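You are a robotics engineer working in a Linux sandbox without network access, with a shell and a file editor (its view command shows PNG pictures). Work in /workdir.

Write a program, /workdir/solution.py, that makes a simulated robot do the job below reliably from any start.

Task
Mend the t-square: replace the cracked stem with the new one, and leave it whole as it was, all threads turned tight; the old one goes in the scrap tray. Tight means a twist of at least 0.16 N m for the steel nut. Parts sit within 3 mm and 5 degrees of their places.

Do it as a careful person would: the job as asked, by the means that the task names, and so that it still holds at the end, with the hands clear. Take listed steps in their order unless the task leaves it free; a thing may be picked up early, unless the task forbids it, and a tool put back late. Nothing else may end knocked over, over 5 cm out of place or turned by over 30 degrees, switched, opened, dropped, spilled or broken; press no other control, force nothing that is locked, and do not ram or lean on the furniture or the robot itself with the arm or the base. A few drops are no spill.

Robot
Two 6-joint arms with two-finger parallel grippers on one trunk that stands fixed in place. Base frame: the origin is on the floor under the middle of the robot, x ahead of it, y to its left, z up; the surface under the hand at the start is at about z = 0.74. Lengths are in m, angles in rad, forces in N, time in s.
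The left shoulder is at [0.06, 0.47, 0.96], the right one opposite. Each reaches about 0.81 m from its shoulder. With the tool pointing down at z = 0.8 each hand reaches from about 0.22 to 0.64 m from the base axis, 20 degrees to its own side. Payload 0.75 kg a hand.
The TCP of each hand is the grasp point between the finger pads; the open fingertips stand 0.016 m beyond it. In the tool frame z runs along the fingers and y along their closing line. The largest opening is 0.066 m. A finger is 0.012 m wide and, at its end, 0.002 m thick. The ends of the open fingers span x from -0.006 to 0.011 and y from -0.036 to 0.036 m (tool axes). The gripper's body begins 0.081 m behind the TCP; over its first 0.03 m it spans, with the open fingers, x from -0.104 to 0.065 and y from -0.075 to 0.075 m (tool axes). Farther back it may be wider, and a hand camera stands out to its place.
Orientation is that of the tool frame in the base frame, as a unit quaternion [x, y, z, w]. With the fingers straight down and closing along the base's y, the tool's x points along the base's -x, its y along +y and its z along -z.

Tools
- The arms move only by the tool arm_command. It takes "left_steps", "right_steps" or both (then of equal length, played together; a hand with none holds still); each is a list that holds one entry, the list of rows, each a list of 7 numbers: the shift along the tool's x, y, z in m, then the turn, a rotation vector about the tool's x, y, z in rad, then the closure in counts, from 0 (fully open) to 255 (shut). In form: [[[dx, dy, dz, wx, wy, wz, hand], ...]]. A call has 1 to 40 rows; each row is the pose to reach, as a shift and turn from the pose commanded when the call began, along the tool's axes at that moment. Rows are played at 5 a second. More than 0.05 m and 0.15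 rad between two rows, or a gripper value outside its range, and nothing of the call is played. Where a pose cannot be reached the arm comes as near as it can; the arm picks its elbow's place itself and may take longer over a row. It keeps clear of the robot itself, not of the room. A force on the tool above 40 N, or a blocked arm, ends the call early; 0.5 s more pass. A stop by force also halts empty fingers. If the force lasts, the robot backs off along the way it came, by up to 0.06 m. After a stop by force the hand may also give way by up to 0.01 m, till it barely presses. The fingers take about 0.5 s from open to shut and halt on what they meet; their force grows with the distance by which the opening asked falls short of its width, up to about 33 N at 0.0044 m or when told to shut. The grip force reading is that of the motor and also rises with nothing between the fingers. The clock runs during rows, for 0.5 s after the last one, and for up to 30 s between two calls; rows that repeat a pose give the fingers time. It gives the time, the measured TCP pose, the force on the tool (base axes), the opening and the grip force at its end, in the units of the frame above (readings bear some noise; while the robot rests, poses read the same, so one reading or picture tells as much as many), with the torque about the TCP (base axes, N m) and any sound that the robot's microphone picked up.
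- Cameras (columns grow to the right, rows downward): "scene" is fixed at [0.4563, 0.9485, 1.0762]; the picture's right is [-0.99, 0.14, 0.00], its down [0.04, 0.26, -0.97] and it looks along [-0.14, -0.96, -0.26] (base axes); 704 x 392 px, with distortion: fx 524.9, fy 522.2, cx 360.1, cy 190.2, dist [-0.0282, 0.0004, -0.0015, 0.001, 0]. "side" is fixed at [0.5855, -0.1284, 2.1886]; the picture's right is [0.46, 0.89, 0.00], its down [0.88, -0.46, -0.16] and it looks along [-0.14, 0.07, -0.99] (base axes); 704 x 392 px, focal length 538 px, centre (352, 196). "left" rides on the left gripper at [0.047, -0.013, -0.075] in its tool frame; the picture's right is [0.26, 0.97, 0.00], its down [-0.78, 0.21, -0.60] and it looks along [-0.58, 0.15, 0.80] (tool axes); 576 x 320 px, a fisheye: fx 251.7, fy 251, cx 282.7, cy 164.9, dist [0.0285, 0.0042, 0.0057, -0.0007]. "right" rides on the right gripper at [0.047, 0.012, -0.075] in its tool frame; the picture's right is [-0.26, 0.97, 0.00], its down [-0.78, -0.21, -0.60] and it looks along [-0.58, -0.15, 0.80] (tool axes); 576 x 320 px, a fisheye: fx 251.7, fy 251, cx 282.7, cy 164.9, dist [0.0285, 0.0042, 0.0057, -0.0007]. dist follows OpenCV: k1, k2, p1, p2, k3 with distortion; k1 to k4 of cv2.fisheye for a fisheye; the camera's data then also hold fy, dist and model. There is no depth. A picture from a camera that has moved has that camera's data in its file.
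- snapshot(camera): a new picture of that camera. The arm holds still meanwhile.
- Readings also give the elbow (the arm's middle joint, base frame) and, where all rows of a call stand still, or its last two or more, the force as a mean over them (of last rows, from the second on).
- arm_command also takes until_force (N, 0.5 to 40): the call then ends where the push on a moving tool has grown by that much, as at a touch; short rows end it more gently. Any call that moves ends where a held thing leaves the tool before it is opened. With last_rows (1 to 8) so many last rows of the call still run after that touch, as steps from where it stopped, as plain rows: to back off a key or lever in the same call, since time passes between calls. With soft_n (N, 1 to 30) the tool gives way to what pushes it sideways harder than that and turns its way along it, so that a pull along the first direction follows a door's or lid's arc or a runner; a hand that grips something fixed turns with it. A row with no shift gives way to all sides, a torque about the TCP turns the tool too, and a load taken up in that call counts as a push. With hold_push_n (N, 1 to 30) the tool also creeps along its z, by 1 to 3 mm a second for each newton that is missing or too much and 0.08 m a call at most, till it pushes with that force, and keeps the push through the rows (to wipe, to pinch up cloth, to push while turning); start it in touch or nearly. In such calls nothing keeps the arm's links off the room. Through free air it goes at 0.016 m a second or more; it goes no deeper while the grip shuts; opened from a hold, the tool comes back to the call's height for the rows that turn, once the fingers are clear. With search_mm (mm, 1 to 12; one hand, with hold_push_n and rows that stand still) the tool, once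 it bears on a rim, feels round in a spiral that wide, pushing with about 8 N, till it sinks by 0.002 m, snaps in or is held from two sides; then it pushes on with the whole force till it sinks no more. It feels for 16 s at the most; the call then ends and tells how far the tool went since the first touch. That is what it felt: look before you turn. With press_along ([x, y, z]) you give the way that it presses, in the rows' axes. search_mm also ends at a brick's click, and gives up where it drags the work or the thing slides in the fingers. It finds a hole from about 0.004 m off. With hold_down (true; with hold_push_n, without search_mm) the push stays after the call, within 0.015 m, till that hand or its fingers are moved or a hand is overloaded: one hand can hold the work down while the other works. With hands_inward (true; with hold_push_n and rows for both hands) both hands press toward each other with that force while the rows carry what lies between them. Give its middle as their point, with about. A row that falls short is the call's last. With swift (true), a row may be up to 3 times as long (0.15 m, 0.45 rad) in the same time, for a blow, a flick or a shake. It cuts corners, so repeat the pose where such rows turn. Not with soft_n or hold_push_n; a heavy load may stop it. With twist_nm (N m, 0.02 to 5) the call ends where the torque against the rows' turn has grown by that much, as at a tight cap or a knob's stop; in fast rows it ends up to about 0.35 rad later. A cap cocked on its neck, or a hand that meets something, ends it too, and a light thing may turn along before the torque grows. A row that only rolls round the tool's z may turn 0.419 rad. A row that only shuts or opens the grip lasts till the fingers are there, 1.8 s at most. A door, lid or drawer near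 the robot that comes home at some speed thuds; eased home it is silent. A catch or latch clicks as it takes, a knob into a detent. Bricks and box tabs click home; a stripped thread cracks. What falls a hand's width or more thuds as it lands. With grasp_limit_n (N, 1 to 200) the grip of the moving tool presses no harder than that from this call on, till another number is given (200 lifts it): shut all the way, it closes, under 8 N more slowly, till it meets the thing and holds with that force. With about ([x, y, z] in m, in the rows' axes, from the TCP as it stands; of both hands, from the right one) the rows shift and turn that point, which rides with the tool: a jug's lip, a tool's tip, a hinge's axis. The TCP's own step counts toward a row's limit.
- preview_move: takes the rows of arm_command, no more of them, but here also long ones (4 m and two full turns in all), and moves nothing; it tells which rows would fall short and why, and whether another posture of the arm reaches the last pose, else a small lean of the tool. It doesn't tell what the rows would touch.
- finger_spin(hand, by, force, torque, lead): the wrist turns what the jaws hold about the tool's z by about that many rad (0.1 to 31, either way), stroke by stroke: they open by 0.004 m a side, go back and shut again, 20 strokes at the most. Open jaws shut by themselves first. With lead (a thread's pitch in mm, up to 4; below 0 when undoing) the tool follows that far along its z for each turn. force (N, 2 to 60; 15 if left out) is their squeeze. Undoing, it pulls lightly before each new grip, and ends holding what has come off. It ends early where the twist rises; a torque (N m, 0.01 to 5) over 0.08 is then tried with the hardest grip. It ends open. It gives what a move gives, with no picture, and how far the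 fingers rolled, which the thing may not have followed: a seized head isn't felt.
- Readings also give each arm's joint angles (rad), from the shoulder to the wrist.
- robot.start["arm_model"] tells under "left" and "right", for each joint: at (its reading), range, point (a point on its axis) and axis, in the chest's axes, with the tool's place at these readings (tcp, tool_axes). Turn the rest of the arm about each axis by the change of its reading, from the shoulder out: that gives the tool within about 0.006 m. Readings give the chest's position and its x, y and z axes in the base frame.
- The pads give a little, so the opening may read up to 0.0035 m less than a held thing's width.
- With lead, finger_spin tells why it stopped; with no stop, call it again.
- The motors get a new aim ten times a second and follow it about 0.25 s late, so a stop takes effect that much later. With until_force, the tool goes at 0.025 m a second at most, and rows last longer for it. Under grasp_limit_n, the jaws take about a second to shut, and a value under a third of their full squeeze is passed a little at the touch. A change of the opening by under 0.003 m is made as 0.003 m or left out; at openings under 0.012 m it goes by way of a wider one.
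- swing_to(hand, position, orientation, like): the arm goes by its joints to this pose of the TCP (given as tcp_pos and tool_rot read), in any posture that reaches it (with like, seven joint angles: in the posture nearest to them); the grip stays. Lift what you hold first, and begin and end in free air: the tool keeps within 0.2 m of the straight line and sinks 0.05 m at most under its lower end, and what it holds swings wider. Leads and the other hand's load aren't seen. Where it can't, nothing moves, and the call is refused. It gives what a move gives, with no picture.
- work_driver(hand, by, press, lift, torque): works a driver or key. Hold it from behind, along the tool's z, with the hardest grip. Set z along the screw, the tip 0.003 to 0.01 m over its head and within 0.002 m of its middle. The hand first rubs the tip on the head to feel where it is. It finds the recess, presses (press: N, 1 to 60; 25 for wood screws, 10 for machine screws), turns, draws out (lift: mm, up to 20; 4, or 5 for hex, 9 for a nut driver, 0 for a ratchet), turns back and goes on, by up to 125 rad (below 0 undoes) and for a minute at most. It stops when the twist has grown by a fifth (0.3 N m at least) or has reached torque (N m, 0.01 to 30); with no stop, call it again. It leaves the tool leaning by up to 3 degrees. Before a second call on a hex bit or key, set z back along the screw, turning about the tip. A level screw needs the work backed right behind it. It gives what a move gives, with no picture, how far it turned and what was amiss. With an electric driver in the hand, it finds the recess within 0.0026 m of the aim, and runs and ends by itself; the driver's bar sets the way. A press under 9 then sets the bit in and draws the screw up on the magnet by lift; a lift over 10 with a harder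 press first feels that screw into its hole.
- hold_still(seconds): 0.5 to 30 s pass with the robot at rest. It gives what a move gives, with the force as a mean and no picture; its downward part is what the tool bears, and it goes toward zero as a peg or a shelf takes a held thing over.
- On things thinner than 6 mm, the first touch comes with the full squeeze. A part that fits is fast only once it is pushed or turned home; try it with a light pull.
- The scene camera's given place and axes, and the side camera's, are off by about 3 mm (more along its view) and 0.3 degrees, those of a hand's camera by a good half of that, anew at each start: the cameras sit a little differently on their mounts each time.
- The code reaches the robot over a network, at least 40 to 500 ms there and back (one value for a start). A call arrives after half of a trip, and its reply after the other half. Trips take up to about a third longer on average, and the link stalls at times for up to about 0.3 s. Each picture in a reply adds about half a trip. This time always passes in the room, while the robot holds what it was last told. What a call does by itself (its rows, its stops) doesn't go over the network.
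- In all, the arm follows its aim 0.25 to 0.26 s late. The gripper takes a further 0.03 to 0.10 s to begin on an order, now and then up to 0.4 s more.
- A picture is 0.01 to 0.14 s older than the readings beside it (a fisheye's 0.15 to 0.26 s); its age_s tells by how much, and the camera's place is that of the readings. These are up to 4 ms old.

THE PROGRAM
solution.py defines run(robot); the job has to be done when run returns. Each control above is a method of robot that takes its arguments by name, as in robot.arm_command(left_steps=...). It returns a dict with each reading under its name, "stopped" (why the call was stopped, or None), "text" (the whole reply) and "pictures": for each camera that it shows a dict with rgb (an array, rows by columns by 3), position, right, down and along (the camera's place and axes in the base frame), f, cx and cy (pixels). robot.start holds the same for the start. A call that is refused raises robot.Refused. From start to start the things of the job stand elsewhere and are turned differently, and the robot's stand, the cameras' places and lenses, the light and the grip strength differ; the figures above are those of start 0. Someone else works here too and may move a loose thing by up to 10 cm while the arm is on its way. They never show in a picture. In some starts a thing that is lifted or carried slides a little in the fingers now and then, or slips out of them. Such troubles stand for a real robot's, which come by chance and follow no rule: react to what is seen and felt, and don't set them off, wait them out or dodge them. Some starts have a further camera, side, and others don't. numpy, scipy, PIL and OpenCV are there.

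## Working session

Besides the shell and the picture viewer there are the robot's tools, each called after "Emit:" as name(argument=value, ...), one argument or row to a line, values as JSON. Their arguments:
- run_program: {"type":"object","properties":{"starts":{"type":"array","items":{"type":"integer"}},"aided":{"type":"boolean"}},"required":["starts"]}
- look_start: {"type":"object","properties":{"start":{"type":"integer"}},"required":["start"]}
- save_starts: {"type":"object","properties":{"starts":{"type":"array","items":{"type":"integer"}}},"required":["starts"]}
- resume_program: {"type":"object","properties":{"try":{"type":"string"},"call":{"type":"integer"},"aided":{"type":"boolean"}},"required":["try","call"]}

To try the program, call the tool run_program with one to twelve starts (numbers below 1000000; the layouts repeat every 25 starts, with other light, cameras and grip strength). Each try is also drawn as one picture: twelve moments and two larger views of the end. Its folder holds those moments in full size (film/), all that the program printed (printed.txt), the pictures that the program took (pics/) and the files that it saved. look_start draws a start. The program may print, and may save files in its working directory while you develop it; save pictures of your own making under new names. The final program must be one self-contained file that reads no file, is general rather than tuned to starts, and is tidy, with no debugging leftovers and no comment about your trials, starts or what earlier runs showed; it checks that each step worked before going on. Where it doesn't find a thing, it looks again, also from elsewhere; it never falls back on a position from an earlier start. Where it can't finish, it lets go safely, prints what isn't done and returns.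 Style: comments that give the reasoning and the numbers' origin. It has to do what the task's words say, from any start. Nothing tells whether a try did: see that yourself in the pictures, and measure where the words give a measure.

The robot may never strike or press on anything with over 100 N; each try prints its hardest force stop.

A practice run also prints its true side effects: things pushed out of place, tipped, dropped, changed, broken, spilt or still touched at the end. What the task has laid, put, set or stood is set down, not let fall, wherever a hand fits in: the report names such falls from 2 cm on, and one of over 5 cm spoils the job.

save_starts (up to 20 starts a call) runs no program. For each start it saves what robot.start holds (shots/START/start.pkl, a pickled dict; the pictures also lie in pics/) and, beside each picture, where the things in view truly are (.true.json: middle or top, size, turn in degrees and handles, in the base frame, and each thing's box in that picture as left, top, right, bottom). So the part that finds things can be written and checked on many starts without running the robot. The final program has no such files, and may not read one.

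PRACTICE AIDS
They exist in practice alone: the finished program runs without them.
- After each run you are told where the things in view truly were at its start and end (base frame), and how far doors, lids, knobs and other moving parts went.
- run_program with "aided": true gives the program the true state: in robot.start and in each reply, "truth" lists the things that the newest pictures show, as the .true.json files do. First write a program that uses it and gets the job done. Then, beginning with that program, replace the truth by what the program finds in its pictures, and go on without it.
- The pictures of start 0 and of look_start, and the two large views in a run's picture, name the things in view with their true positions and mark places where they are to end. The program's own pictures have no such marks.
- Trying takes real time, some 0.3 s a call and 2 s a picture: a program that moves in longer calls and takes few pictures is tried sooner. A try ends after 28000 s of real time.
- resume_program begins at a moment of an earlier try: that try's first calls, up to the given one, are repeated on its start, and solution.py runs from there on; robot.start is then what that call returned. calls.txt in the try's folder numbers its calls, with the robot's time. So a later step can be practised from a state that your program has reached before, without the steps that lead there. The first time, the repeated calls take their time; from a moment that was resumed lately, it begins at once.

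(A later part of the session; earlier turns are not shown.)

```bash
cd /workdir && cat parts/10_geometry* parts/20_models* parts/30_fit*
```

```text
import cv2
import numpy as np
from scipy.ndimage import maximum_filter1d
from scipy.spatial.transform import Rotation

MM = 1e-3
DEG = np.pi / 180
UP = np.array([0.0, 0.0, 1.0])


# ---------------------------------------------------------------- poses (4 x 4 matrices)

def turn(vector):
    return Rotation.from_rotvec(vector).as_matrix()


def turn_of(matrix):
    return Rotation.from_matrix(matrix).as_rotvec()


def pose(position=(0, 0, 0), rotation=None):
    T = np.eye(4)
    T[:3, 3] = position
    if rotation is not None:
        T[:3, :3] = rotation
    return T


def flat_pose(x, y, z, yaw=0.0):
    return pose((x, y, z), turn(UP * yaw))


def inverse(T):
    return pose(-T[:3, :3].T @ T[:3, 3], T[:3, :3].T)


def apply(T, points):
    return np.asarray(points, float) @ T[:3, :3].T + T[:3, 3]


def nudge(step):
    """The pose that a shift and a rotation vector, six numbers in all, stand for."""
    return pose(step[:3], turn(step[3:]))


def step_of(T):
    return np.r_[T[:3, 3], turn_of(T[:3, :3])]


def carry_over(T):
    """6 x 6 matrix that rewrites a small step in T's own axes as a step in the outer axes."""
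    R, p = T[:3, :3], T[:3, 3]
    return np.block([[R, np.cross(p, R.T).T], [np.zeros((3, 3)), R]])


def spread(shift, angle):
    """Covariance of a step from standard deviations, one or three for each half."""
    return np.diag(np.r_[np.broadcast_to(shift, 3), np.broadcast_to(angle, 3)] ** 2)


def yaw_of(T):
    return np.arctan2(T[1, 0], T[0, 0])


def wrap(angle, period=2 * np.pi):
    return (angle + period / 2) % period - period / 2


def unit(v):
    v = np.asarray(v, float)
    return v / (np.linalg.norm(v, axis=-1, keepdims=True) + 1e-12)


# ---------------------------------------------------------------- pictures

class View:
    """One picture with its lens. `pose` is the camera's place as the robot gives it."""

    def __init__(self, picture):
        self.rgb = np.asarray(picture["rgb"], np.float32)
        self.height, self.width = self.rgb.shape[:2]
        self.focal = np.array([picture["f"], picture.get("fy", picture["f"])])
        self.centre = np.array([picture["cx"], picture["cy"]])
        self.fisheye = picture.get("model") == "fisheye"
        self.dist = np.r_[picture.get("dist", []), np.zeros(5)][:5]
        axes = np.array([picture["right"], picture["down"], picture["along"]]).T
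        self.pose = pose(picture["position"], Rotation.from_matrix(axes).as_matrix())
        # In logarithms a shadow only adds a constant, so an edge keeps its contrast in the
        # shade of the hand. The 6 grey levels keep the grain of black pixels from blowing up.
        self.log = np.log(cv2.GaussianBlur(self.rgb, (0, 0), 0.6) + 6)

    def project(self, points):
        """Pixels of points in camera axes (OpenCV's two lens models)."""
        x, y, z = np.moveaxis(np.asarray(points, float), -1, 0)
        k = self.dist
        if self.fisheye:
            r = np.hypot(x, y) + 1e-12
            t = np.minimum(np.arctan2(r, z), 2.0)
            scale = t * (1 + k[0] * t**2 + k[1] * t**4 + k[2] * t**6 + k[3] * t**8) / r
            u, v = x * scale, y * scale
        else:
            z = np.maximum(z, 0.5 * np.hypot(x, y) + 1e-9)
            x, y = x / z, y / z
            r2 = x * x + y * y
            radial = 1 + k[0] * r2 + k[1] * r2**2 + k[4] * r2**3
            u = x * radial + 2 * k[2] * x * y + k[3] * (r2 + 2 * x * x)
            v = y * radial + 2 * k[3] * x * y + k[2] * (r2 + 2 * y * y)
        return np.stack([u, v], -1) * self.focal + self.centre

    def rays(self, pixels):
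        """Unit directions, in camera axes, of the hand camera's pixels."""
        xy = (np.asarray(pixels, float) - self.centre) / self.focal
        r = np.linalg.norm(xy, axis=-1, keepdims=True) + 1e-12
        t, k = np.minimum(r, 1.6), self.dist
        for _ in range(6):
            t = np.minimum(r, 1.6) / (1 + k[0] * t**2 + k[1] * t**4 + k[2] * t**6 + k[3] * t**8)
        return np.concatenate([xy / r * np.sin(t), np.cos(t)], -1)

    def inside(self, pixels, margin=3):
        u, v = pixels[..., 0], pixels[..., 1]
        ok = (u > margin) & (v > margin) & (u < self.width - 1 - margin) & (v < self.height - 1 - margin)
        if self.fisheye:  # its picture is a disc as wide as the frame
            ok &= np.linalg.norm(pixels - self.centre, axis=-1) < 0.485 * self.width - margin
        return ok

    def sample(self, image, pixels):
        """Values of `image` at a 2-D array of pixels."""
        pixels = np.asarray(pixels, np.float32)
        return cv2.remap(image, pixels[..., 0], pixels[..., 1], cv2.INTER_LINEAR,
                         borderMode=cv2.BORDER_REPLICATE)


# ---------------------------------------------------------------- shapes of the things

# Colours in full light. Only their ratios count, so exposure and colour cast drop out.
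COLOURS = {
    "mat": (127, 156, 130), "plate": (205, 205, 205), "board": (150, 150, 150),
    "maple": (235, 200, 150), "ebony": (55, 50, 48), "walnut": (115, 75, 55),
    "block": (220, 180, 115), "strip": (50, 50, 52), "steel": (190, 190, 185),
    "brass": (215, 180, 100), "hole": (30, 25, 20), "tray": (200, 70, 65), "finger": (40, 40, 40),
}
LOG_COLOUR = {name: np.log(np.array(rgb, float)) for name, rgb in COLOURS.items()}
SIDE_SHADE = np.log(0.65)  # the lamps hang overhead, so upright faces are the darker ones


class Prism:
    """An upright convex prism; outline (counter-clockwise) and heights are given in mm."""

    def __init__(self, outline, low, high, material, pitch=4.0):
        self.outline = np.array(outline, float) * MM
        self.low, self.high, self.material, self.pitch = low * MM, high * MM, material, pitch * MM

    def planes(self):
        along = np.roll(self.outline, -1, 0) - self.outline
        normal = unit(np.c_[along[:, 1], -along[:, 0], np.zeros(len(along))])
        offset = (normal[:, :2] * self.outline).sum(1)
        return np.vstack([normal, UP, -UP]), np.r_[offset, self.high, -self.low]

    def rims(self):
        """Points and tangents along the upper and the lower rim."""
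        points, tangents = [], []
        for a, b in zip(self.outline, np.roll(self.outline, -1, 0)):
            length = np.linalg.norm(b - a)
            count = max(1, int(round(length / max(self.pitch, length / 40))))
            for share in (np.arange(count) + 0.5) / count:
                for z in (self.high, self.low) if self.high - self.low > MM else (self.high,):
                    points.append(np.r_[a + share * (b - a), z])
                    tangents.append(np.r_[(b - a) / length, 0])
        return np.array(points), np.array(tangents)


def box(x0, x1, y0, y1, low, high, material, pitch=4.0):
    x0, x1 = sorted((x0, x1))
    y0, y1 = sorted((y0, y1))
    return Prism([(x0, y0), (x1, y0), (x1, y1), (x0, y1)], low, high, material, pitch)


def disc(x, y, radius, low, high, material, sides=24):
    a = np.arange(sides) * 2 * np.pi / sides
    r = radius / np.cos(np.pi / sides)
    return Prism(np.c_[x + r * np.cos(a), y + r * np.sin(a)], low, high, material)


class Shape:
    """A rigid thing made of prisms, with points along its rims to look for in pictures."""

    def __init__(self, prisms):
        self.prisms = prisms
        self.planes = [p.planes() for p in prisms]
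        rims = [p.rims() for p in prisms]
        self.points = np.vstack([r[0] for r in rims])
        self.tangents = np.vstack([r[1] for r in rims])
        self.owner = np.concatenate([np.full(len(r[0]), k) for k, r in enumerate(rims)])

    def hit(self, T, rays):
        """Distance and log colour at which the camera's rays meet this shape, posed at T."""
        eye, rays = inverse(T)[:3, 3], rays @ T[:3, :3]
        depth, colour = np.full(len(rays), np.inf), np.zeros((len(rays), 3))
        which = np.full(len(rays), -1)
        for k, (normal, offset) in enumerate(self.planes):
            rate = rays @ normal.T + 1e-12
            t = (offset - normal @ eye) / rate
            entries = np.where(rate < 0, t, -np.inf)
            enter, leave = entries.max(1), np.where(rate > 0, t, np.inf).min(1)
            first = (enter < leave) & (enter > 0) & (enter < depth)
            upright = entries[first].argmax(1) < len(offset) - 2
            depth[first], which[first] = enter[first], k
            colour[first] = LOG_COLOUR[self.prisms[k].material] + SIDE_SHADE * upright[:, None]
        return depth, colour, which


def pair(make):
    return make(1) + make(-1)


def hole(x, y, radius, top, sides=16):
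    return disc(x, y, radius, top - 0.1, top + 0.02, "hole", sides)


def rounded_bar(radius, reach, low, high, material):
    a = np.linspace(0, np.pi, 9)
    end = np.c_[radius * np.cos(a), reach + radius * np.sin(a)]
    return Prism(np.vstack([end, -end]), low, high, material, pitch=2.5)


# The parts' sizes in mm, measured in close pictures. The jig's frame has its origin on the mat
# under the middle of the two studs, x along the stem toward its tail, z up. Stem, strip and nut
# have theirs in their lower faces, at the middle of their holes.
STUD_Y, STUD_TOP, PLATE_TOP = 32 * MM, 51 * MM, 14 * MM
STEM_SEAT, STRIP_SEAT, NUT_SEAT, BOARD_SEAT = 28 * MM, 33 * MM, 41 * MM, 20 * MM
STEM_WIDTH, STRIP_WIDTH, NUT_WIDTH = 44 * MM, 24 * MM, 23 * MM
STEM_HEIGHT, STRIP_HEIGHT, NUT_HEIGHT = 5 * MM, 8 * MM, 13 * MM
JIG = Shape(
    [box(-35, 315, -90, 90, 0, 14, "plate"), box(-18, 18, -75, 75, 14, 27.3, "walnut"),
     box(245, 265, -30, 30, 14, 28, "block")]
    + pair(lambda s: [box(-14, 14, s * 75.5, s * 84, 14, 22, "block"),
                      box(18.4, 27, s * 44, s * 72, 14, 22, "block"),
                      box(-27, -18.4, s * 44, s * 72, 14, 22, "block"),
                      disc(0, s * 32, 3, 28, 50.7, "brass", 12)]))
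STEM = Shape(
    [Prism([(-18, -46), (18, -46), (36, -22), (36, 22), (18, 46), (-18, 46)], 0, 5, "maple"),
     box(36, 286, -19.2, 19.2, 0, 5, "maple"), hole(268, 0, 3.5, 5)]
    + pair(lambda s: [box(36, 281, s * 19.2, s * 22, 0, 5, "ebony"), hole(0, s * 32, 3.3, 5)]))
STRIP = Shape([rounded_bar(12, 35, 0, 8, "strip")] + pair(lambda s: [hole(0, s * 32, 3.3, 8)]))
TRAY = Shape([box(-182, 182, -67, 67, 0, 4, "tray")]
             + pair(lambda s: [box(-185, 185, s * 67, s * 70, 0, 30, "tray"),
                               box(s * 182, s * 185, -70, 70, 0, 30, "tray")]))
BOARD = Shape([box(-26, 294, -55, 55, 0, 8, "board"), box(34, 44, -32, 32, 8, 20, "block"),
               box(227, 237, -32, 32, 8, 20, "block")])
NUT = Shape([disc(0, 0, 12.1, 4, 12.5, "steel", 36), hole(0, 0, 3.2, 12.5, 20)])  # its knurled ring

# Straight stretches of the +y finger's outline in the tool frame, shut (mm): two ends, a point
# inside the finger, and how many points to look at. Triangulated from the jaws' known travel.
FINGER_LINES = [((-2.64, 0.3, 14), (-25.02, 6.45, -48), (8, 4, -20), 20),
                ((8.4, 3.23, 15), (15.02, 17.31, -18), (3, 3, 0), 14),
                ((6, 0, 16.87), (-2, 0, 16.28), (3, 2, 10), 5),
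                ((24.26, 13, -43), (25.03, 22, -43), (20, 17, -50), 5)]
# Corners of a finger's blade and of its knuckle, for the part of the picture that they hide.
FINGER_HULLS = [[(8.4, 0, 17), (8.4, 3.3, 17), (-2.6, 0, 16.5), (-25, 6, -48), (19, 26, -38),
                 (-15, 27, -55), (19, 5, -38)],
                [(-25, 6, -48), (0, 5, -75), (17, 27, -75), (25, 27, -53), (25, 26, -42),
                 (25, 7, -45), (19, 26, -38), (-15, 27, -55)]]
TIP = 16 * MM  # the fingertips stand this far beyond the TCP


# ---------------------------------------------------------------- fitting shapes to pictures

class Edges:
    """Edge points in camera axes, with their pixels, normals and the colour step to expect."""

    def __init__(self, view, points, tangents, contrast=None, any_hue=False):
        self.view, self.points, self.tangents = view, points, tangents
        self.contrast, self.any_hue = contrast, any_hue
        self.pixels = view.project(points)
        self.along = unit(view.project(points + 1e-5 * tangents) - self.pixels)
        self.normal = np.c_[-self.along[:, 1], self.along[:, 0]]

    def only(self, keep):
        contrast = None if self.contrast is None else self.contrast[keep]
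        return Edges(self.view, self.points[keep], self.tangents[keep], contrast, self.any_hue)

    def jacobian(self):
        """Pixels that each point moves along its normal for a small step in camera axes."""
        moved = [self.view.project(self.points + 1e-6 * e) - self.pixels for e in np.eye(3)]
        shift = np.stack([(m * self.normal).sum(1) for m in moved], 1) / 1e-6
        return np.c_[shift, np.cross(self.points, shift)]

    def profiles(self, image, offsets):
        """The picture across each edge, averaged over 3 pixels along it against the grain."""
        grid = self.pixels[:, None] + offsets[None, :, None] * self.normal[:, None]
        return sum(self.view.sample(image, grid + k * self.along[:, None]) for k in (-1, 0, 1)) / 3

    def answer(self, before, after):
        """How well steps in log colour (point x offset x channel) agree with the expected one, 0 to 1.

        Shadows change brightness but not hue, so hue counts three times as much. Where no
        step is given, any will do that stands out of the grain.
        """
        def stretched(c):
            grey = c.mean(-1, keepdims=True)
            return grey + (c - grey) * (0 if self.any_hue else 3)
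        want, got = stretched(self.contrast)[:, None], stretched(after - before)
        size = np.linalg.norm(want, axis=-1)
        along = (want * got).sum(-1) / (size + 1e-9)
        stray = np.sqrt(np.maximum((got**2).sum(-1) - along**2, 0))
        grain = 0.02 + 4 * np.exp(-(before + after).mean(-1) / 2)  # about 4 grey levels
        strength = np.where(size > 0, along - 0.6 * stray, np.linalg.norm(after - before, axis=-1) - grain)
        return np.tanh(np.maximum(strength, 0) / (0.15 + 0.25 * size))

    def table(self, reach):
        """Agreement at whole-pixel offsets from -reach to reach along each normal."""
        values = self.profiles(self.view.log, np.arange(-reach - 1, reach + 2.0))
        return self.answer(values[:, :-2], values[:, 2:])

    def locate(self, reach):
        """Offset and agreement of the best edge near each point, to a fraction of a pixel."""
        offsets = np.arange(-reach - 1, reach + 1.01, 0.5)
        values = self.profiles(self.view.rgb, offsets) + 6
        step = values[:, 4:] - values[:, :-4]
        agreement = self.answer(np.log(values[:, :-4]), np.log(values[:, 4:]))
        # The logarithm would pull the edge to its dark side, so the peak is taken on grey levels.
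        step = step / values.mean(1, keepdims=True)
        slope = np.where(self.contrast.any(1)[:, None], (step * unit(self.contrast)[:, None]).sum(-1),
                         np.linalg.norm(step, axis=-1))
        peak = np.zeros(slope.shape, bool)
        peak[:, 1:-1] = (slope[:, 1:-1] >= slope[:, :-2]) & (slope[:, 1:-1] > slope[:, 2:])
        offsets = offsets[2:-2]
        merit = peak * agreement * np.exp(-0.5 * (offsets / reach) ** 2)
        rows, k = np.arange(len(slope)), np.clip(merit.argmax(1), 1, len(offsets) - 2)
        a, b, c = slope[rows, k - 1], slope[rows, k], slope[rows, k + 1]
        fraction = np.clip((a - c) / (2 * (a - 2 * b + c) - 1e-9), -0.5, 0.5)
        return offsets[k] + 0.5 * fraction, (peak * agreement)[rows, k]


def visible_edges(view, shape, T, others=(), hidden=None):
    """The rim points of a shape that the camera sees and that part two different colours."""
    edges = Edges(view, apply(T, shape.points), shape.tangents @ T[:3, :3].T)
    keep = view.inside(edges.pixels) & (edges.points[:, 2] > 0.01)
    if hidden is not None:
        keep &= view.sample(hidden, edges.pixels[None])[0] == 0
    edges, owner = edges.only(keep), shape.owner[keep]
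    distance = np.linalg.norm(edges.points, axis=1)
    colours, own, covered = [], False, False
    for offset in (-1.2, 1.2, -0.15, 0.15):
        rays = view.rays(edges.pixels + offset * edges.normal)
        depth, colour, which = shape.hit(T, rays)
        colour[np.isinf(depth)] = LOG_COLOUR["mat"]
        for other, place in others:
            other_depth, other_colour, _ = other.hit(place, rays)
            nearer = other_depth < depth
            depth[nearer], colour[nearer], which[nearer] = other_depth[nearer], other_colour[nearer], -1
        colours.append(colour)
        if abs(offset) < 1:
            own, covered = own | (which == owner), covered | (which != owner) & (depth < distance - MM)
    edges.contrast = colours[1] - colours[0]
    close = colours[3] - colours[2]
    # The fold between two faces of one material may be lit either way, so it is left out.
    keep = own & ~covered & close.any(1) & (np.abs(np.abs(close) + SIDE_SHADE).max(1) > 0.001)
    # Glossy parts mirror the room and holes show what lies below: either may be the lighter side.
    shiny = np.array([prism.material in ("steel", "strip", "hole") for prism in shape.prisms])[owner]
    edges.contrast[shiny] = 0
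    keep &= shiny | (np.linalg.norm(close, axis=1) > 0.1) & ((unit(close) * unit(edges.contrast)).sum(1) > 0.8)
    keep &= np.abs((unit(edges.points) * edges.tangents).sum(1)) < 0.97
    return edges.only(keep)


class Fit:
    """A pose in camera axes with its covariance, and how many of the expected edges were found."""

    def __init__(self, T, expected=0, covariance=None, found=np.zeros(0, bool), lit=np.zeros(0, bool)):
        self.T, self.expected, self.covariance, self.count = T, expected, covariance, int(found.sum())
        self.share = self.count / max(len(found), 1)
        self.missing = (lit & ~found).sum() / max(len(found), 1)
        # In the hand's shadow an edge may drown in the grain; there a miss counts only a third.
        self.support = self.count / max(np.where(found | lit, 1, 1 / 3).sum(), 1)


def search(edges, covariance, rng):
    """The step within the prior that brings most points onto edges: a shrinking random search."""
    J = edges.jacobian()
    root = np.linalg.cholesky(covariance + 1e-14 * np.eye(6))
    motion = J @ root
    reach = int(np.clip(3 * np.percentile(np.linalg.norm(motion, axis=1), 80), 4, 70))
    table = edges.table(reach)
    rows = np.arange(len(J))
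    samples = np.vstack([np.zeros(6), 1.2 * rng.standard_normal((6000, 6))])
    blur = reach / 9
    while True:
        width = 2 * int(blur) + 1
        wide = cv2.blur(maximum_filter1d(table, width, axis=1), (width, 1))
        wide = np.pad(wide - 0.8 * wide.mean(1, keepdims=True), ((0, 0), (1, 1)))
        index = np.clip(np.rint(samples @ motion.T).astype(int) + reach + 1, 0, 2 * reach + 2)
        score = wide[rows, index].mean(1) - 0.002 * (samples**2).sum(1)
        best = samples[np.argsort(-score)[:40]]
        if blur < 0.6:
            return root @ best[0]
        # Scatter anew around the best, by as much as moves the points about one blur width.
        local = np.linalg.inv(motion.T @ motion / len(J) / (0.6 * blur) ** 2 + 4 * np.eye(6))
        scatter = rng.standard_normal((2000, 6)) @ np.linalg.cholesky(local).T
        samples = np.vstack([best, np.repeat(best, 50, 0) + scatter])
        blur *= 0.7


def fit(edges_at, T, covariance, least=12):
    """Fits a pose to a picture. `edges_at(T)` gives the edges to expect at a pose."""
    rng = np.random.default_rng(0)
    guess, prior = T, np.linalg.inv(covariance + 1e-14 * np.eye(6))
    edges = edges_at(T)
    expected = len(edges.points)
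    if expected < least:
        return Fit(T, expected)
    stride = 1 + expected // 400
    T = nudge(search(edges.only(slice(None, None, stride)), covariance, rng)) @ T
    for reach in (4, 3, 2, 2):
        edges = edges_at(T)
        if len(edges.points) < least:
            return Fit(T, expected)
        offset, agreement = edges.locate(reach)
        J, step, error = edges.jacobian(), np.zeros(6), step_of(T @ inverse(guess))
        for _ in range(5):
            miss = offset - J @ step
            # Neighbouring points err together, so each counts as good to a whole pixel only.
            weight = agreement**2 / (1 + (miss / (0.3 * reach)) ** 2) ** 2
            information = J.T @ (weight[:, None] * J)
            step = np.linalg.solve(information + prior, J.T @ (weight * offset) - prior @ error)
        T = nudge(step) @ T
    found = (agreement > 0.3) & (np.abs(offset - J @ step) < 1.0)
    lit = edges.profiles(edges.view.rgb, np.array([-2.0, 2.0])).mean(2).max(1) > 25
    result = Fit(T, expected, np.linalg.inv(information + prior), found, lit)
    result.edges, result.found, result.miss = edges, found, offset - J @ step  # DEV
    return result


def finger_points(points, side, opening):
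    return (np.array(points, float) * MM + [0, opening / 2, 0]) * [1, side, 1]


def finger_edges(view, tool, opening):
    """The fingers' outline: dark inside, lighter outside, whatever lies behind it."""
    points, tangents, within = [], [], []
    for side in (1, -1):
        for a, b, inner, count in FINGER_LINES:
            a, b, inner = finger_points([a, b, inner], side, opening)
            points += list(np.linspace(a, b, count))
            tangents += [unit(b - a)] * count
            within += [inner] * count
    edges = Edges(view, apply(tool, points), np.array(tangents) @ tool[:3, :3].T, any_hue=True)
    outward = np.sign(((edges.pixels - view.project(apply(tool, within))) * edges.normal).sum(1))
    edges.contrast = outward[:, None] * np.ones(3)
    return edges.only(view.inside(edges.pixels, 8))


def finger_mask(view, tool, opening):
    mask = np.zeros((view.height, view.width), np.uint8)
    for side in (1, -1):
        for hull in FINGER_HULLS:
            corners = apply(tool, finger_points(hull, side, opening))
            # Straight edges bend in a fisheye, so points between the corners are added.
            cloud = np.vstack([(1 - t) * corners[:, None] + t * corners for t in (0, 0.25, 0.5)])
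            outline = cv2.convexHull(view.project(cloud.reshape(-1, 3)).astype(np.int32))
            cv2.fillConvexPoly(mask, outline, 1)
    return cv2.dilate(mask, np.ones((9, 9), np.uint8)).astype(np.float32)


class Group(Shape):
    """Several shapes that lie together, each at its own pose."""

    def __init__(self, members):
        self.prisms, self.planes, points, tangents, owner = [], [], [], [], []
        for shape, T in members:
            owner.append(shape.owner + len(self.prisms))
            self.prisms += shape.prisms
            for normal, offset in shape.planes:
                normal = normal @ T[:3, :3].T
                self.planes.append((normal, offset + normal @ T[:3, 3]))
            points.append(apply(T, shape.points))
            tangents.append(shape.tangents @ T[:3, :3].T)
        self.points, self.tangents = np.vstack(points), np.vstack(tangents)
        self.owner = np.concatenate(owner)
```

```bash
cd /workdir && cat parts/35_find* parts/40_arm* 
```

```text
# ---------------------------------------------------------------- searching a picture for a shape

def hues(log):
    """Red against green, and green against blue."""
    return np.stack([log[..., 0] - log[..., 1], log[..., 1] - log[..., 2]], -1)


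def kinds(hue, mat):
    """How much a hue looks like mat, grey, wood or the tray's red, going by the mat's own hue."""
    known = hues(np.array([LOG_COLOUR[name] for name in ("mat", "plate", "maple", "tray")]))
    known[3] = (known[2] + known[3]) / 2  # glare and shade leave the red much paler
    distance = (((hue - mat)[..., None, :] - (known - known[0])) ** 2).sum(-1)
    weight = np.exp(-(distance - distance.min(-1, keepdims=True)) / (2 * 0.09**2))
    return weight / weight.sum(-1, keepdims=True)


def colours_at(view, pixels, clear):
    """The kinds of colour at some pixels, fading out in the dark."""
    flat = view.sample(cv2.GaussianBlur(view.log, (0, 0), 1.2), pixels)
    hue, grey = hues(flat), flat.mean(-1)
    # In glare the red is cut off first, which would make pale wood look green.
    hue[..., 0] = np.where(flat[..., 0] > np.log(250), hue.max(-1), hue[..., 0])
    # A camera's colour cast shifts all hues alike, by up to 0.08; the lit mat shows how.
    mat = hues(LOG_COLOUR["mat"])
    like = clear & (grey > np.log(60)) & (np.linalg.norm(hue - mat, axis=-1) < 0.13)
    if like.sum() > 100:
        mat = np.median(hue[like], 0)
    return kinds(hue, mat) * np.clip(np.exp(grey) / 40, 0, 1)[..., None]


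def colour_plan(shape, cell):
    """Places on and around a shape, seen from above, and each kind of colour's worth there."""
    low, high = shape.points[:, :2].min(0) - 0.02, shape.points[:, :2].max(0) + 0.02
    grid = np.stack(np.meshgrid(*[np.arange(a, b, cell / 2) for a, b in zip(low, high)]), -1)
    places = grid.reshape(-1, 2)
    depth, colour, _ = shape.hit(pose(-100 * UP), unit(np.c_[places, np.full(len(places), -100)]))
    on = np.isfinite(depth)
    width = 2 * int(0.018 / (cell / 2)) + 1
    near = cv2.dilate(on.reshape(grid.shape[:2]).astype(np.uint8), np.ones((width, width), np.uint8))
    around = (near.ravel() > 0) & ~on
    kind = kinds(hues(colour), hues(LOG_COLOUR["mat"])).argmax(1)
    own = np.bincount(kind[on], minlength=4) > 0.2 * on.sum()
    # Each of the shape's main colours has an equal say, and so has the absence of them around it.
    worth = np.zeros((len(places), 4))
    worth[around] = np.where(own, -1, 1) / around.sum()
    for k in range(4):
        cells = on & (kind == k)
        worth[cells] = np.where(np.arange(4) == k, 1, -1) / max(cells.sum(), 0.2 * on.sum())
    return places, worth / np.abs(worth[:, 0]).sum()


def doubled(x, y):
    """A direction with its angle doubled, so that an edge looks the same from either side."""
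    return np.stack([x * x - y * y, 2 * x * y], -1)


def likely_poses(view, camera, shape, height, by_colour, count):
    """Level poses at which a shape's plan best matches the picture, laid flat at a height.

    Big things go by their colours, which a lean of the camera by some degrees leaves in place.
    Nuts and strip have none of their own, so they go by the direction of their edges.
    """
    eye = inverse(camera)[:3, 3]
    cell = 6 * MM if by_colour else 1.5 * MM
    line = np.arange(-1, 1, cell / (1.5 * (eye[2] - height))) * 1.5 * (eye[2] - height)
    grid = np.stack(np.broadcast_arrays(eye[0] + line, eye[1] + line[:, None], height), -1)
    pixels = view.project(apply(camera, grid))
    clear = view.inside(pixels) & (view.sample(view.blocked, pixels) == 0)
    if not clear.any():
        return []
    if by_colour:
        features = colours_at(view, pixels, clear)
        places, worth = colour_plan(shape, cell)
    else:
        flat = view.sample(view.log, pixels)
        features = doubled(*np.gradient(flat, axis=(1, 0))).sum(2)
        features /= np.linalg.norm(features, axis=-1, keepdims=True) + 0.1**2
        top = shape.points[:, 2] > shape.points[:, 2].max() - MM
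        places = shape.points[top, :2]
    features = cv2.GaussianBlur((features * clear[..., None]).astype(np.float32), (0, 0), 0.8)
    middle = (places.min(0) + places.max(0)) / 2
    half = int(np.linalg.norm(places - middle, axis=1).max() / cell) + 2
    features = np.pad(features, ((half, half), (half, half), (0, 0)))
    yaws = np.zeros(1) if shape is NUT else np.arange(-180, 180, 4) * DEG
    scores = []
    for yaw in yaws:
        R = turn(UP * yaw)[:2, :2]
        if not by_colour:
            along = shape.tangents[top, :2] @ R.T
            worth = doubled(along[:, 1], -along[:, 0]) / top.sum()
        column, row = (np.rint((places - middle) @ R.T / cell).astype(int) + half).T
        stencil = np.zeros((2 * half + 1, 2 * half + 1, worth.shape[1]), np.float32)
        np.add.at(stencil, (row, column), worth)
        scores.append(cv2.matchTemplate(features, stencil, cv2.TM_CCORR))
    scores, poses = np.array(scores), []
    for _ in range(count):
        k, row, column = np.unravel_index(scores.argmax(), scores.shape)
        poses.append(flat_pose(*grid[row, column], yaws[k]) @ pose(np.r_[-middle, 0]))
        similar = np.abs(wrap(yaws - yaws[k])) < 20 * DEG
        scores[similar, max(row - 7, 0):row + 8, max(column - 7, 0):column + 8] = -np.inf
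    return poses


# ---------------------------------------------------------------- the arms

class Setback(Exception):
    """A step did not go as it should; the text says how. It is looked at anew and tried again."""


MOVING = [0, 1, 3, 4, 5, 6]  # the third of the seven joints read is fixed
BIG, WRIST = slice(0, 3), slice(3, 6)
MIDDLING = np.array([0.0, 0.5, 1.4, 0.0, 1.25, 0.0])  # a posture at half reach, hand down
OPENING = 0.066
STROKE = 5.8  # the last joint has a range of 6.1 rad


def downward(yaw):
    """Fingers straight down, the side away from the camera (the tool's -x) facing `yaw`."""
    return turn(UP * yaw) @ np.diag([-1.0, 1.0, -1.0])


def heading(T):
    return np.arctan2(-T[1, 0], -T[0, 0])


def raised(T, height):
    return pose(UP * height) @ T


class Chain:
    """The arm's kinematics, from the axes that the robot gives at the start."""

    def __init__(self, model, chest):
        self.zero = np.array(model["at"])[MOVING]
        self.low, self.high = np.array(model["range"])[MOVING].T
        self.points = np.array(model["point"])[MOVING] + chest
        self.axes = unit(np.array(model["axis"])[MOVING])
        self.tool = pose(np.array(model["tcp"]) + chest,
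                         Rotation.from_matrix(np.array(model["tool_axes"]).T).as_matrix())
        self.shoulder = self.points[1]
        self.roll_sense = float(np.sign(self.axes[5] @ self.tool[:3, 2]))

    def forward(self, q, jacobian=False):
        T, lines = np.eye(4), []
        for point, axis, R in zip(self.points, self.axes, turn(self.axes * (q - self.zero)[:, None])):
            lines.append((apply(T, point), T[:3, :3] @ axis))
            T = T @ pose(point - R @ point, R)
        T = T @ self.tool
        if not jacobian:
            return T
        points, axes = np.array(lines).transpose(1, 0, 2)
        return T, np.c_[np.cross(axes, T[:3, 3] - points), axes].T

    def solve(self, target, q):
        """Joint angles for a pose, near q; None if the arm does not get there."""
        q = np.array(q, float)
        for _ in range(40):
            T, J = self.forward(q, True)
            miss = gap(T, target)
            if np.abs(miss).max() < 1e-6:
                return q
            step = np.linalg.solve(J.T @ J + 1e-7 * np.eye(6), J.T @ miss)
            q += step * min(1, 0.4 / np.abs(step).max())
            q[2] = max(q[2], self.low[2] + 0.02)  # the elbow stays up
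        return None

    def allows(self, q, margin=0.04):
        return q is not None and (q > self.low + margin).all() and (q < self.high - margin).all()


def gap(a, b):
    """Shift and turn, in base axes, from pose a to pose b."""
    return np.r_[b[:3, 3] - a[:3, 3], turn_of(b[:3, :3] @ a[:3, :3].T)]


def shifted(T, step):
    step = np.r_[step, np.zeros(6)][:6]
    return pose(T[:3, 3] + step[:3], turn(step[3:]) @ T[:3, :3])


class Arm:
    """One arm, commanded in true poses of its TCP.

    Three things stand between a command and the fingertips. The joints hang below their command
    by a `sag`. Friction lets the big ones trail it by a further `play`, against the way they go;
    the light wrist joints only scatter by about 3 mrad. Both are learnt from every free move and
    added to the commands. And each joint reads off by an `offset` of up to some degrees, which is
    kept up to date from the hand camera's pictures.
    """

    SCATTER = 3e-3

    def __init__(self, robot, side):
        self.robot, self.side = robot, side
        self.chain = Chain(robot.start["arm_model"][side], np.array(robot.start["chest position"]))
        self.offset = np.zeros(6)
        # For each joint a small Kalman filter over sag and play, begun with typical values in mrad.
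        self.lag = np.c_[np.zeros(6), [2.5, 11, 6, 0, 0, 0]] * 1e-3
        self.lag_covariance = np.array([np.diag([10, play]) ** 2 for play in (1.5, 4, 3, 0, 0, 0)]) * 1e-6
        self.closure = 0.0
        self.take(robot.start)
        self.command = self.q.copy()
        self.mount = None  # the tool's pose in its camera's axes

    @property
    def sag(self):
        return self.lag[:, 0]

    def take(self, reply):
        """Notes a reply's readings. The TCP reads finer than the joints, so it refines them."""
        self.reply, side = reply, self.side
        q = np.array(reply[side + "_joint angles"])[MOVING]
        T, J = self.chain.forward(q, True)
        self.read = pose(reply[side + "_tcp_pos"], T[:3, :3])
        J = J[:3]
        self.q = q + J.T @ np.linalg.solve(J @ J.T + 0.02 * np.eye(3), self.read[:3, 3] - T[:3, 3])
        self.rest = self.read[:3, 3] - self.chain.forward(self.q)[:3, 3]
        self.opening = reply[side + "_gripper_width"]

    def bearing(self, T):
        out = T[:2, 3] - self.chain.shoulder[:2]
        return np.arctan2(out[1], out[0])

    def true_pose(self, q):
        """Where the TCP truly is at these readings, and the Jacobian there."""
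        T, J = self.chain.forward(q + self.offset, True)
        return shifted(T, self.rest), J

    @property
    def tool(self):
        return self.true_pose(self.q)[0]

    @property
    def aim(self):
        """The joints' angles without the wrist's scatter."""
        return np.r_[self.q[BIG], (self.command - self.sag)[WRIST]]

    def joints_at(self, T):
        """Joint angles for a true pose, the wrist within half a turn; None if out of reach."""
        chain, q = self.chain, MIDDLING.copy()
        q[0] = chain.zero[0] + wrap(self.bearing(T) - self.bearing(chain.tool)) * chain.axes[0, 2]
        q[5] = yaw_of(inverse(chain.forward(q)) @ T) * chain.roll_sense
        q = chain.solve(shifted(T, -self.rest), q)
        if q is not None:
            q -= self.offset
            q[5] = wrap(q[5])
        return q if chain.allows(q) else None

    def reaches(self, T, spare=0.0):
        """Whether the TCP gets to T, and by `spare` farther out."""
        out = turn(UP * self.bearing(T))[:, 0]
        return all(self.joints_at(shifted(T, out * way)) is not None for way in {spare, 0.0})

    def line(self, q, goal, speed):
        """Joint angles, one for each row, along a straight line from q to the joints `goal`."""
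        a, b = self.chain.forward(q), self.chain.forward(goal)
        # The wrist cannot pass its stop, so the turn about the vertical follows the joints.
        axes = self.chain.axes
        spin = (goal[0] - q[0]) * np.sign(axes[0, 2]) + (goal[5] - q[5]) * np.sign(axes[5, 2])
        spin += wrap(yaw_of(b @ inverse(a)) - spin)
        rest = turn_of(turn(-UP * spin) @ b[:3, :3] @ a[:3, :3].T)
        count = int(np.ceil(max(np.linalg.norm(b[:3, 3] - a[:3, 3]) / (0.2 * speed),
                                (abs(spin) + np.linalg.norm(rest)) / 0.11, 1)))
        path = []
        for share in np.arange(1, count + 1) / count:
            T = pose(a[:3, 3] + share * (b[:3, 3] - a[:3, 3]),
                     turn(UP * spin * share) @ turn(rest * share) @ a[:3, :3])
            q = self.chain.solve(T, q)
            if not self.chain.allows(q, 0.0):
                raise Setback(f"the {self.side} arm cannot follow a way that it needs")
            path.append(q)
        return path

    def play_rows(self, rows, **options):
        """False if a stop that was asked for ended the rows; any other stop is a setback."""
        self.take(self.robot.arm_command(**{self.side + "_steps": [rows]}, **options))
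        self.closure, stopped = rows[-1][6], self.reply["stopped"]
        if not stopped and "out of reach" not in self.reply["text"]:
            return True
        # The robot has changed the command by itself; the sag has to be learnt anew.
        self.command = self.q + self.sag
        self.lag_covariance[:, 0, 0] += 0.01**2
        if not options:
            raise Setback(f"the {self.side} arm did not get there ({stopped or 'out of reach'})")
        return False

    def send(self, commands):
        """Plays joint commands as rows."""
        while commands:
            origin = inverse(self.chain.forward(self.command))
            steps = [step_of(origin @ self.chain.forward(c)) for c in commands[:40]]
            # Rows turn from the call's first pose, so a call ends before half a turn is reached.
            count = min([k for k, step in enumerate(steps) if np.linalg.norm(step[3:]) > 2.8] + [len(steps)])
            self.play_rows([[*map(float, step), self.closure] for step in steps[:count]])
            self.command, commands = commands[count - 1].copy(), commands[count:]

    def follow(self, path, free=True):
        """Moves the joints along a path, each pushed through its play; `free` if nothing is touched."""
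        commands, start, last, way = [self.command], self.aim, self.aim, np.zeros(6)
        for q in path:
            moving = np.abs(q - last) > 4e-4
            way, last = np.where(moving, np.sign(q - last), way), np.where(moving, q, last)
            # The whole play would overshoot half of the time; a little less only falls short.
            commands.append(np.where(moving, q + self.sag + 0.9 * way * self.lag[:, 1], commands[-1]))
        self.send(commands[1:] + commands[-1:])
        travel = np.abs(last - start)
        for joint, (lag, P) in enumerate(zip(self.lag, self.lag_covariance)):
            big = joint < 3
            # Both change with the posture: by about 1.5 and 0.2 % of the joints' travel.
            change = np.array([0.015, 0.002]) * travel[BIG].max() if big else np.array([0.004 * travel.max(), 0])
            P += np.diag(change**2 + [1e-3**2, 0])
            if free and (way[joint] or not big):
                H = np.array([1, way[joint]])
                gain = P @ H / (H @ P @ H + self.SCATTER**2)
                lag += gain * (self.command[joint] - self.q[joint] - H @ lag)
                lag[1] = np.clip(lag[1], 0, 0.025)
                P -= np.outer(gain, H @ P)

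    def go(self, *poses, speed=0.15, free=True):
        """Straight lines through true poses."""
        path, q = [], self.aim
        for T in poses:
            goal = self.joints_at(T)
            if goal is None:
                raise Setback(f"the {self.side} arm cannot reach {np.round(T[:3, 3], 3)}")
            path += self.line(q, goal, speed)
            q = goal
        self.follow(path, free)

    def rise(self, height, speed):
        """Straight up from where the hand is; this works with the wrist wound to its end, too."""
        goal = self.chain.solve(raised(self.chain.forward(self.aim), height), self.aim)
        if goal is None:
            raise Setback(f"the {self.side} arm cannot rise from where it is")
        self.follow(self.line(self.aim, goal, speed))

    def miss(self, T, point):
        """How far the aim is from putting a point of the tool where T has it, and the Jacobian."""
        aimed, J = self.true_pose(self.aim)
        J[:3] += np.cross(J[3:].T, aimed[:3, :3] @ point).T
        return gap(aimed @ pose(point), T @ pose(point)), J

    def settle(self, T, height=1.5 * MM, lean=0.8 * DEG, point=(0, 0, 0)):
        """Brings a point of the tool where T has it: to within `height`, and exactly across."""
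        for tries in range(8):
            miss, J = self.miss(T, point)
            ease = 1 + tries / 7
            # The big joints stick and jump by millimetres, so as few of them are moved as will do.
            for joints, axes in (([3, 4, 5], [0, 1, 5]), ([1, 3, 4, 5], [0, 1, 2, 5]), (range(6), range(6))):
                step = np.zeros(6)
                step[joints] = np.linalg.solve(J[np.ix_(axes, joints)], miss[axes])
                rest = miss - J @ step
                if abs(rest[2]) < ease * height and np.linalg.norm(rest[3:5]) < ease * lean:
                    break
            if not step[BIG].any() and np.abs(step).max() < ease * 2e-3:
                return
            count = int(np.abs(step).max() / 0.03) + 1
            self.follow([self.aim + step * (k + 1) / count for k in range(count)])

    def feel_down(self, T, point, depth, stir=0.0):
        """Lowers a point of the tool through where T has it, and `depth` farther.

        Only the shoulder lowers, so the point runs on a known arc however that joint sticks,
        and the wrist is set for the arc to pass through the place. With `stir`, the wrist then
        circles that wide around it.
        """
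        miss, J = self.miss(T, point)
        joints, axes = [1, 3, 4, 5], [0, 1, 2, 5]
        solve = np.zeros((6, 4))
        solve[joints] = np.linalg.inv(J[np.ix_(axes, joints)])
        start, contact = self.aim, self.aim + solve @ miss[axes]
        last = max(contact[1] - depth / J[2, 1], start[1] + 1e-3)
        path = []
        for k, shoulder in enumerate(np.linspace(start[1], last, 24 if stir else 8)):
            radius, phase = stir * min(1, (k + 1) / 14), k * np.pi / 3.5
            path.append(contact + solve @ [radius * np.cos(phase), radius * np.sin(phase), 0,
                                           radius / 0.1 * np.sin(0.4 * phase)])
            path[-1][1] = shoulder
        path.append(np.r_[contact[0], last, contact[2:]])
        self.follow(path, free=False)

    def roll(self, angle, rate=0.4, **options):
        """Turns the last joint alone: by `angle` about the tool's z, `rate` rad a row."""
        count = max(1, int(np.ceil(abs(angle) / rate)))
        rows = [[0, 0, 0, 0, 0, float(angle * k / count), self.closure] for k in range(1, count + 1)]
        if not self.play_rows(rows, **options):
            return False
        self.command[5] += angle * self.chain.roll_sense
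        self.lag_covariance[WRIST, 0, 0] += (0.004 * wrap(angle)) ** 2
        return True

    def wind(self, to):
        """Rolls the tool to an angle, counted about its z from the middle of the wrist's range."""
        if abs(to - self.rolled) > 0.05:
            self.roll(to - self.rolled)

    @property
    def upright(self):
        return self.tool[2, 2] < -np.cos(4 * DEG)

    @property
    def rolled(self):
        return self.q[5] * self.chain.roll_sense

    def jaws(self, opening):
        """Opens or shuts the fingers to a width, the arm standing still.

        The big joints are first commanded to where they are, or the hand would press on what it
        takes, spring back from what it lets go, and creep while the wrist turns.
        """
        easy = np.r_[(self.q + self.sag)[BIG], self.command[WRIST]]
        step = [*map(float, step_of(inverse(self.chain.forward(self.command)) @ self.chain.forward(easy)))]
        closure = float(np.clip(255 * (1 - opening / OPENING), 0, 255))
        self.play_rows([step + [self.closure]] + [step + [closure]] * 2)
        self.command = easy
```

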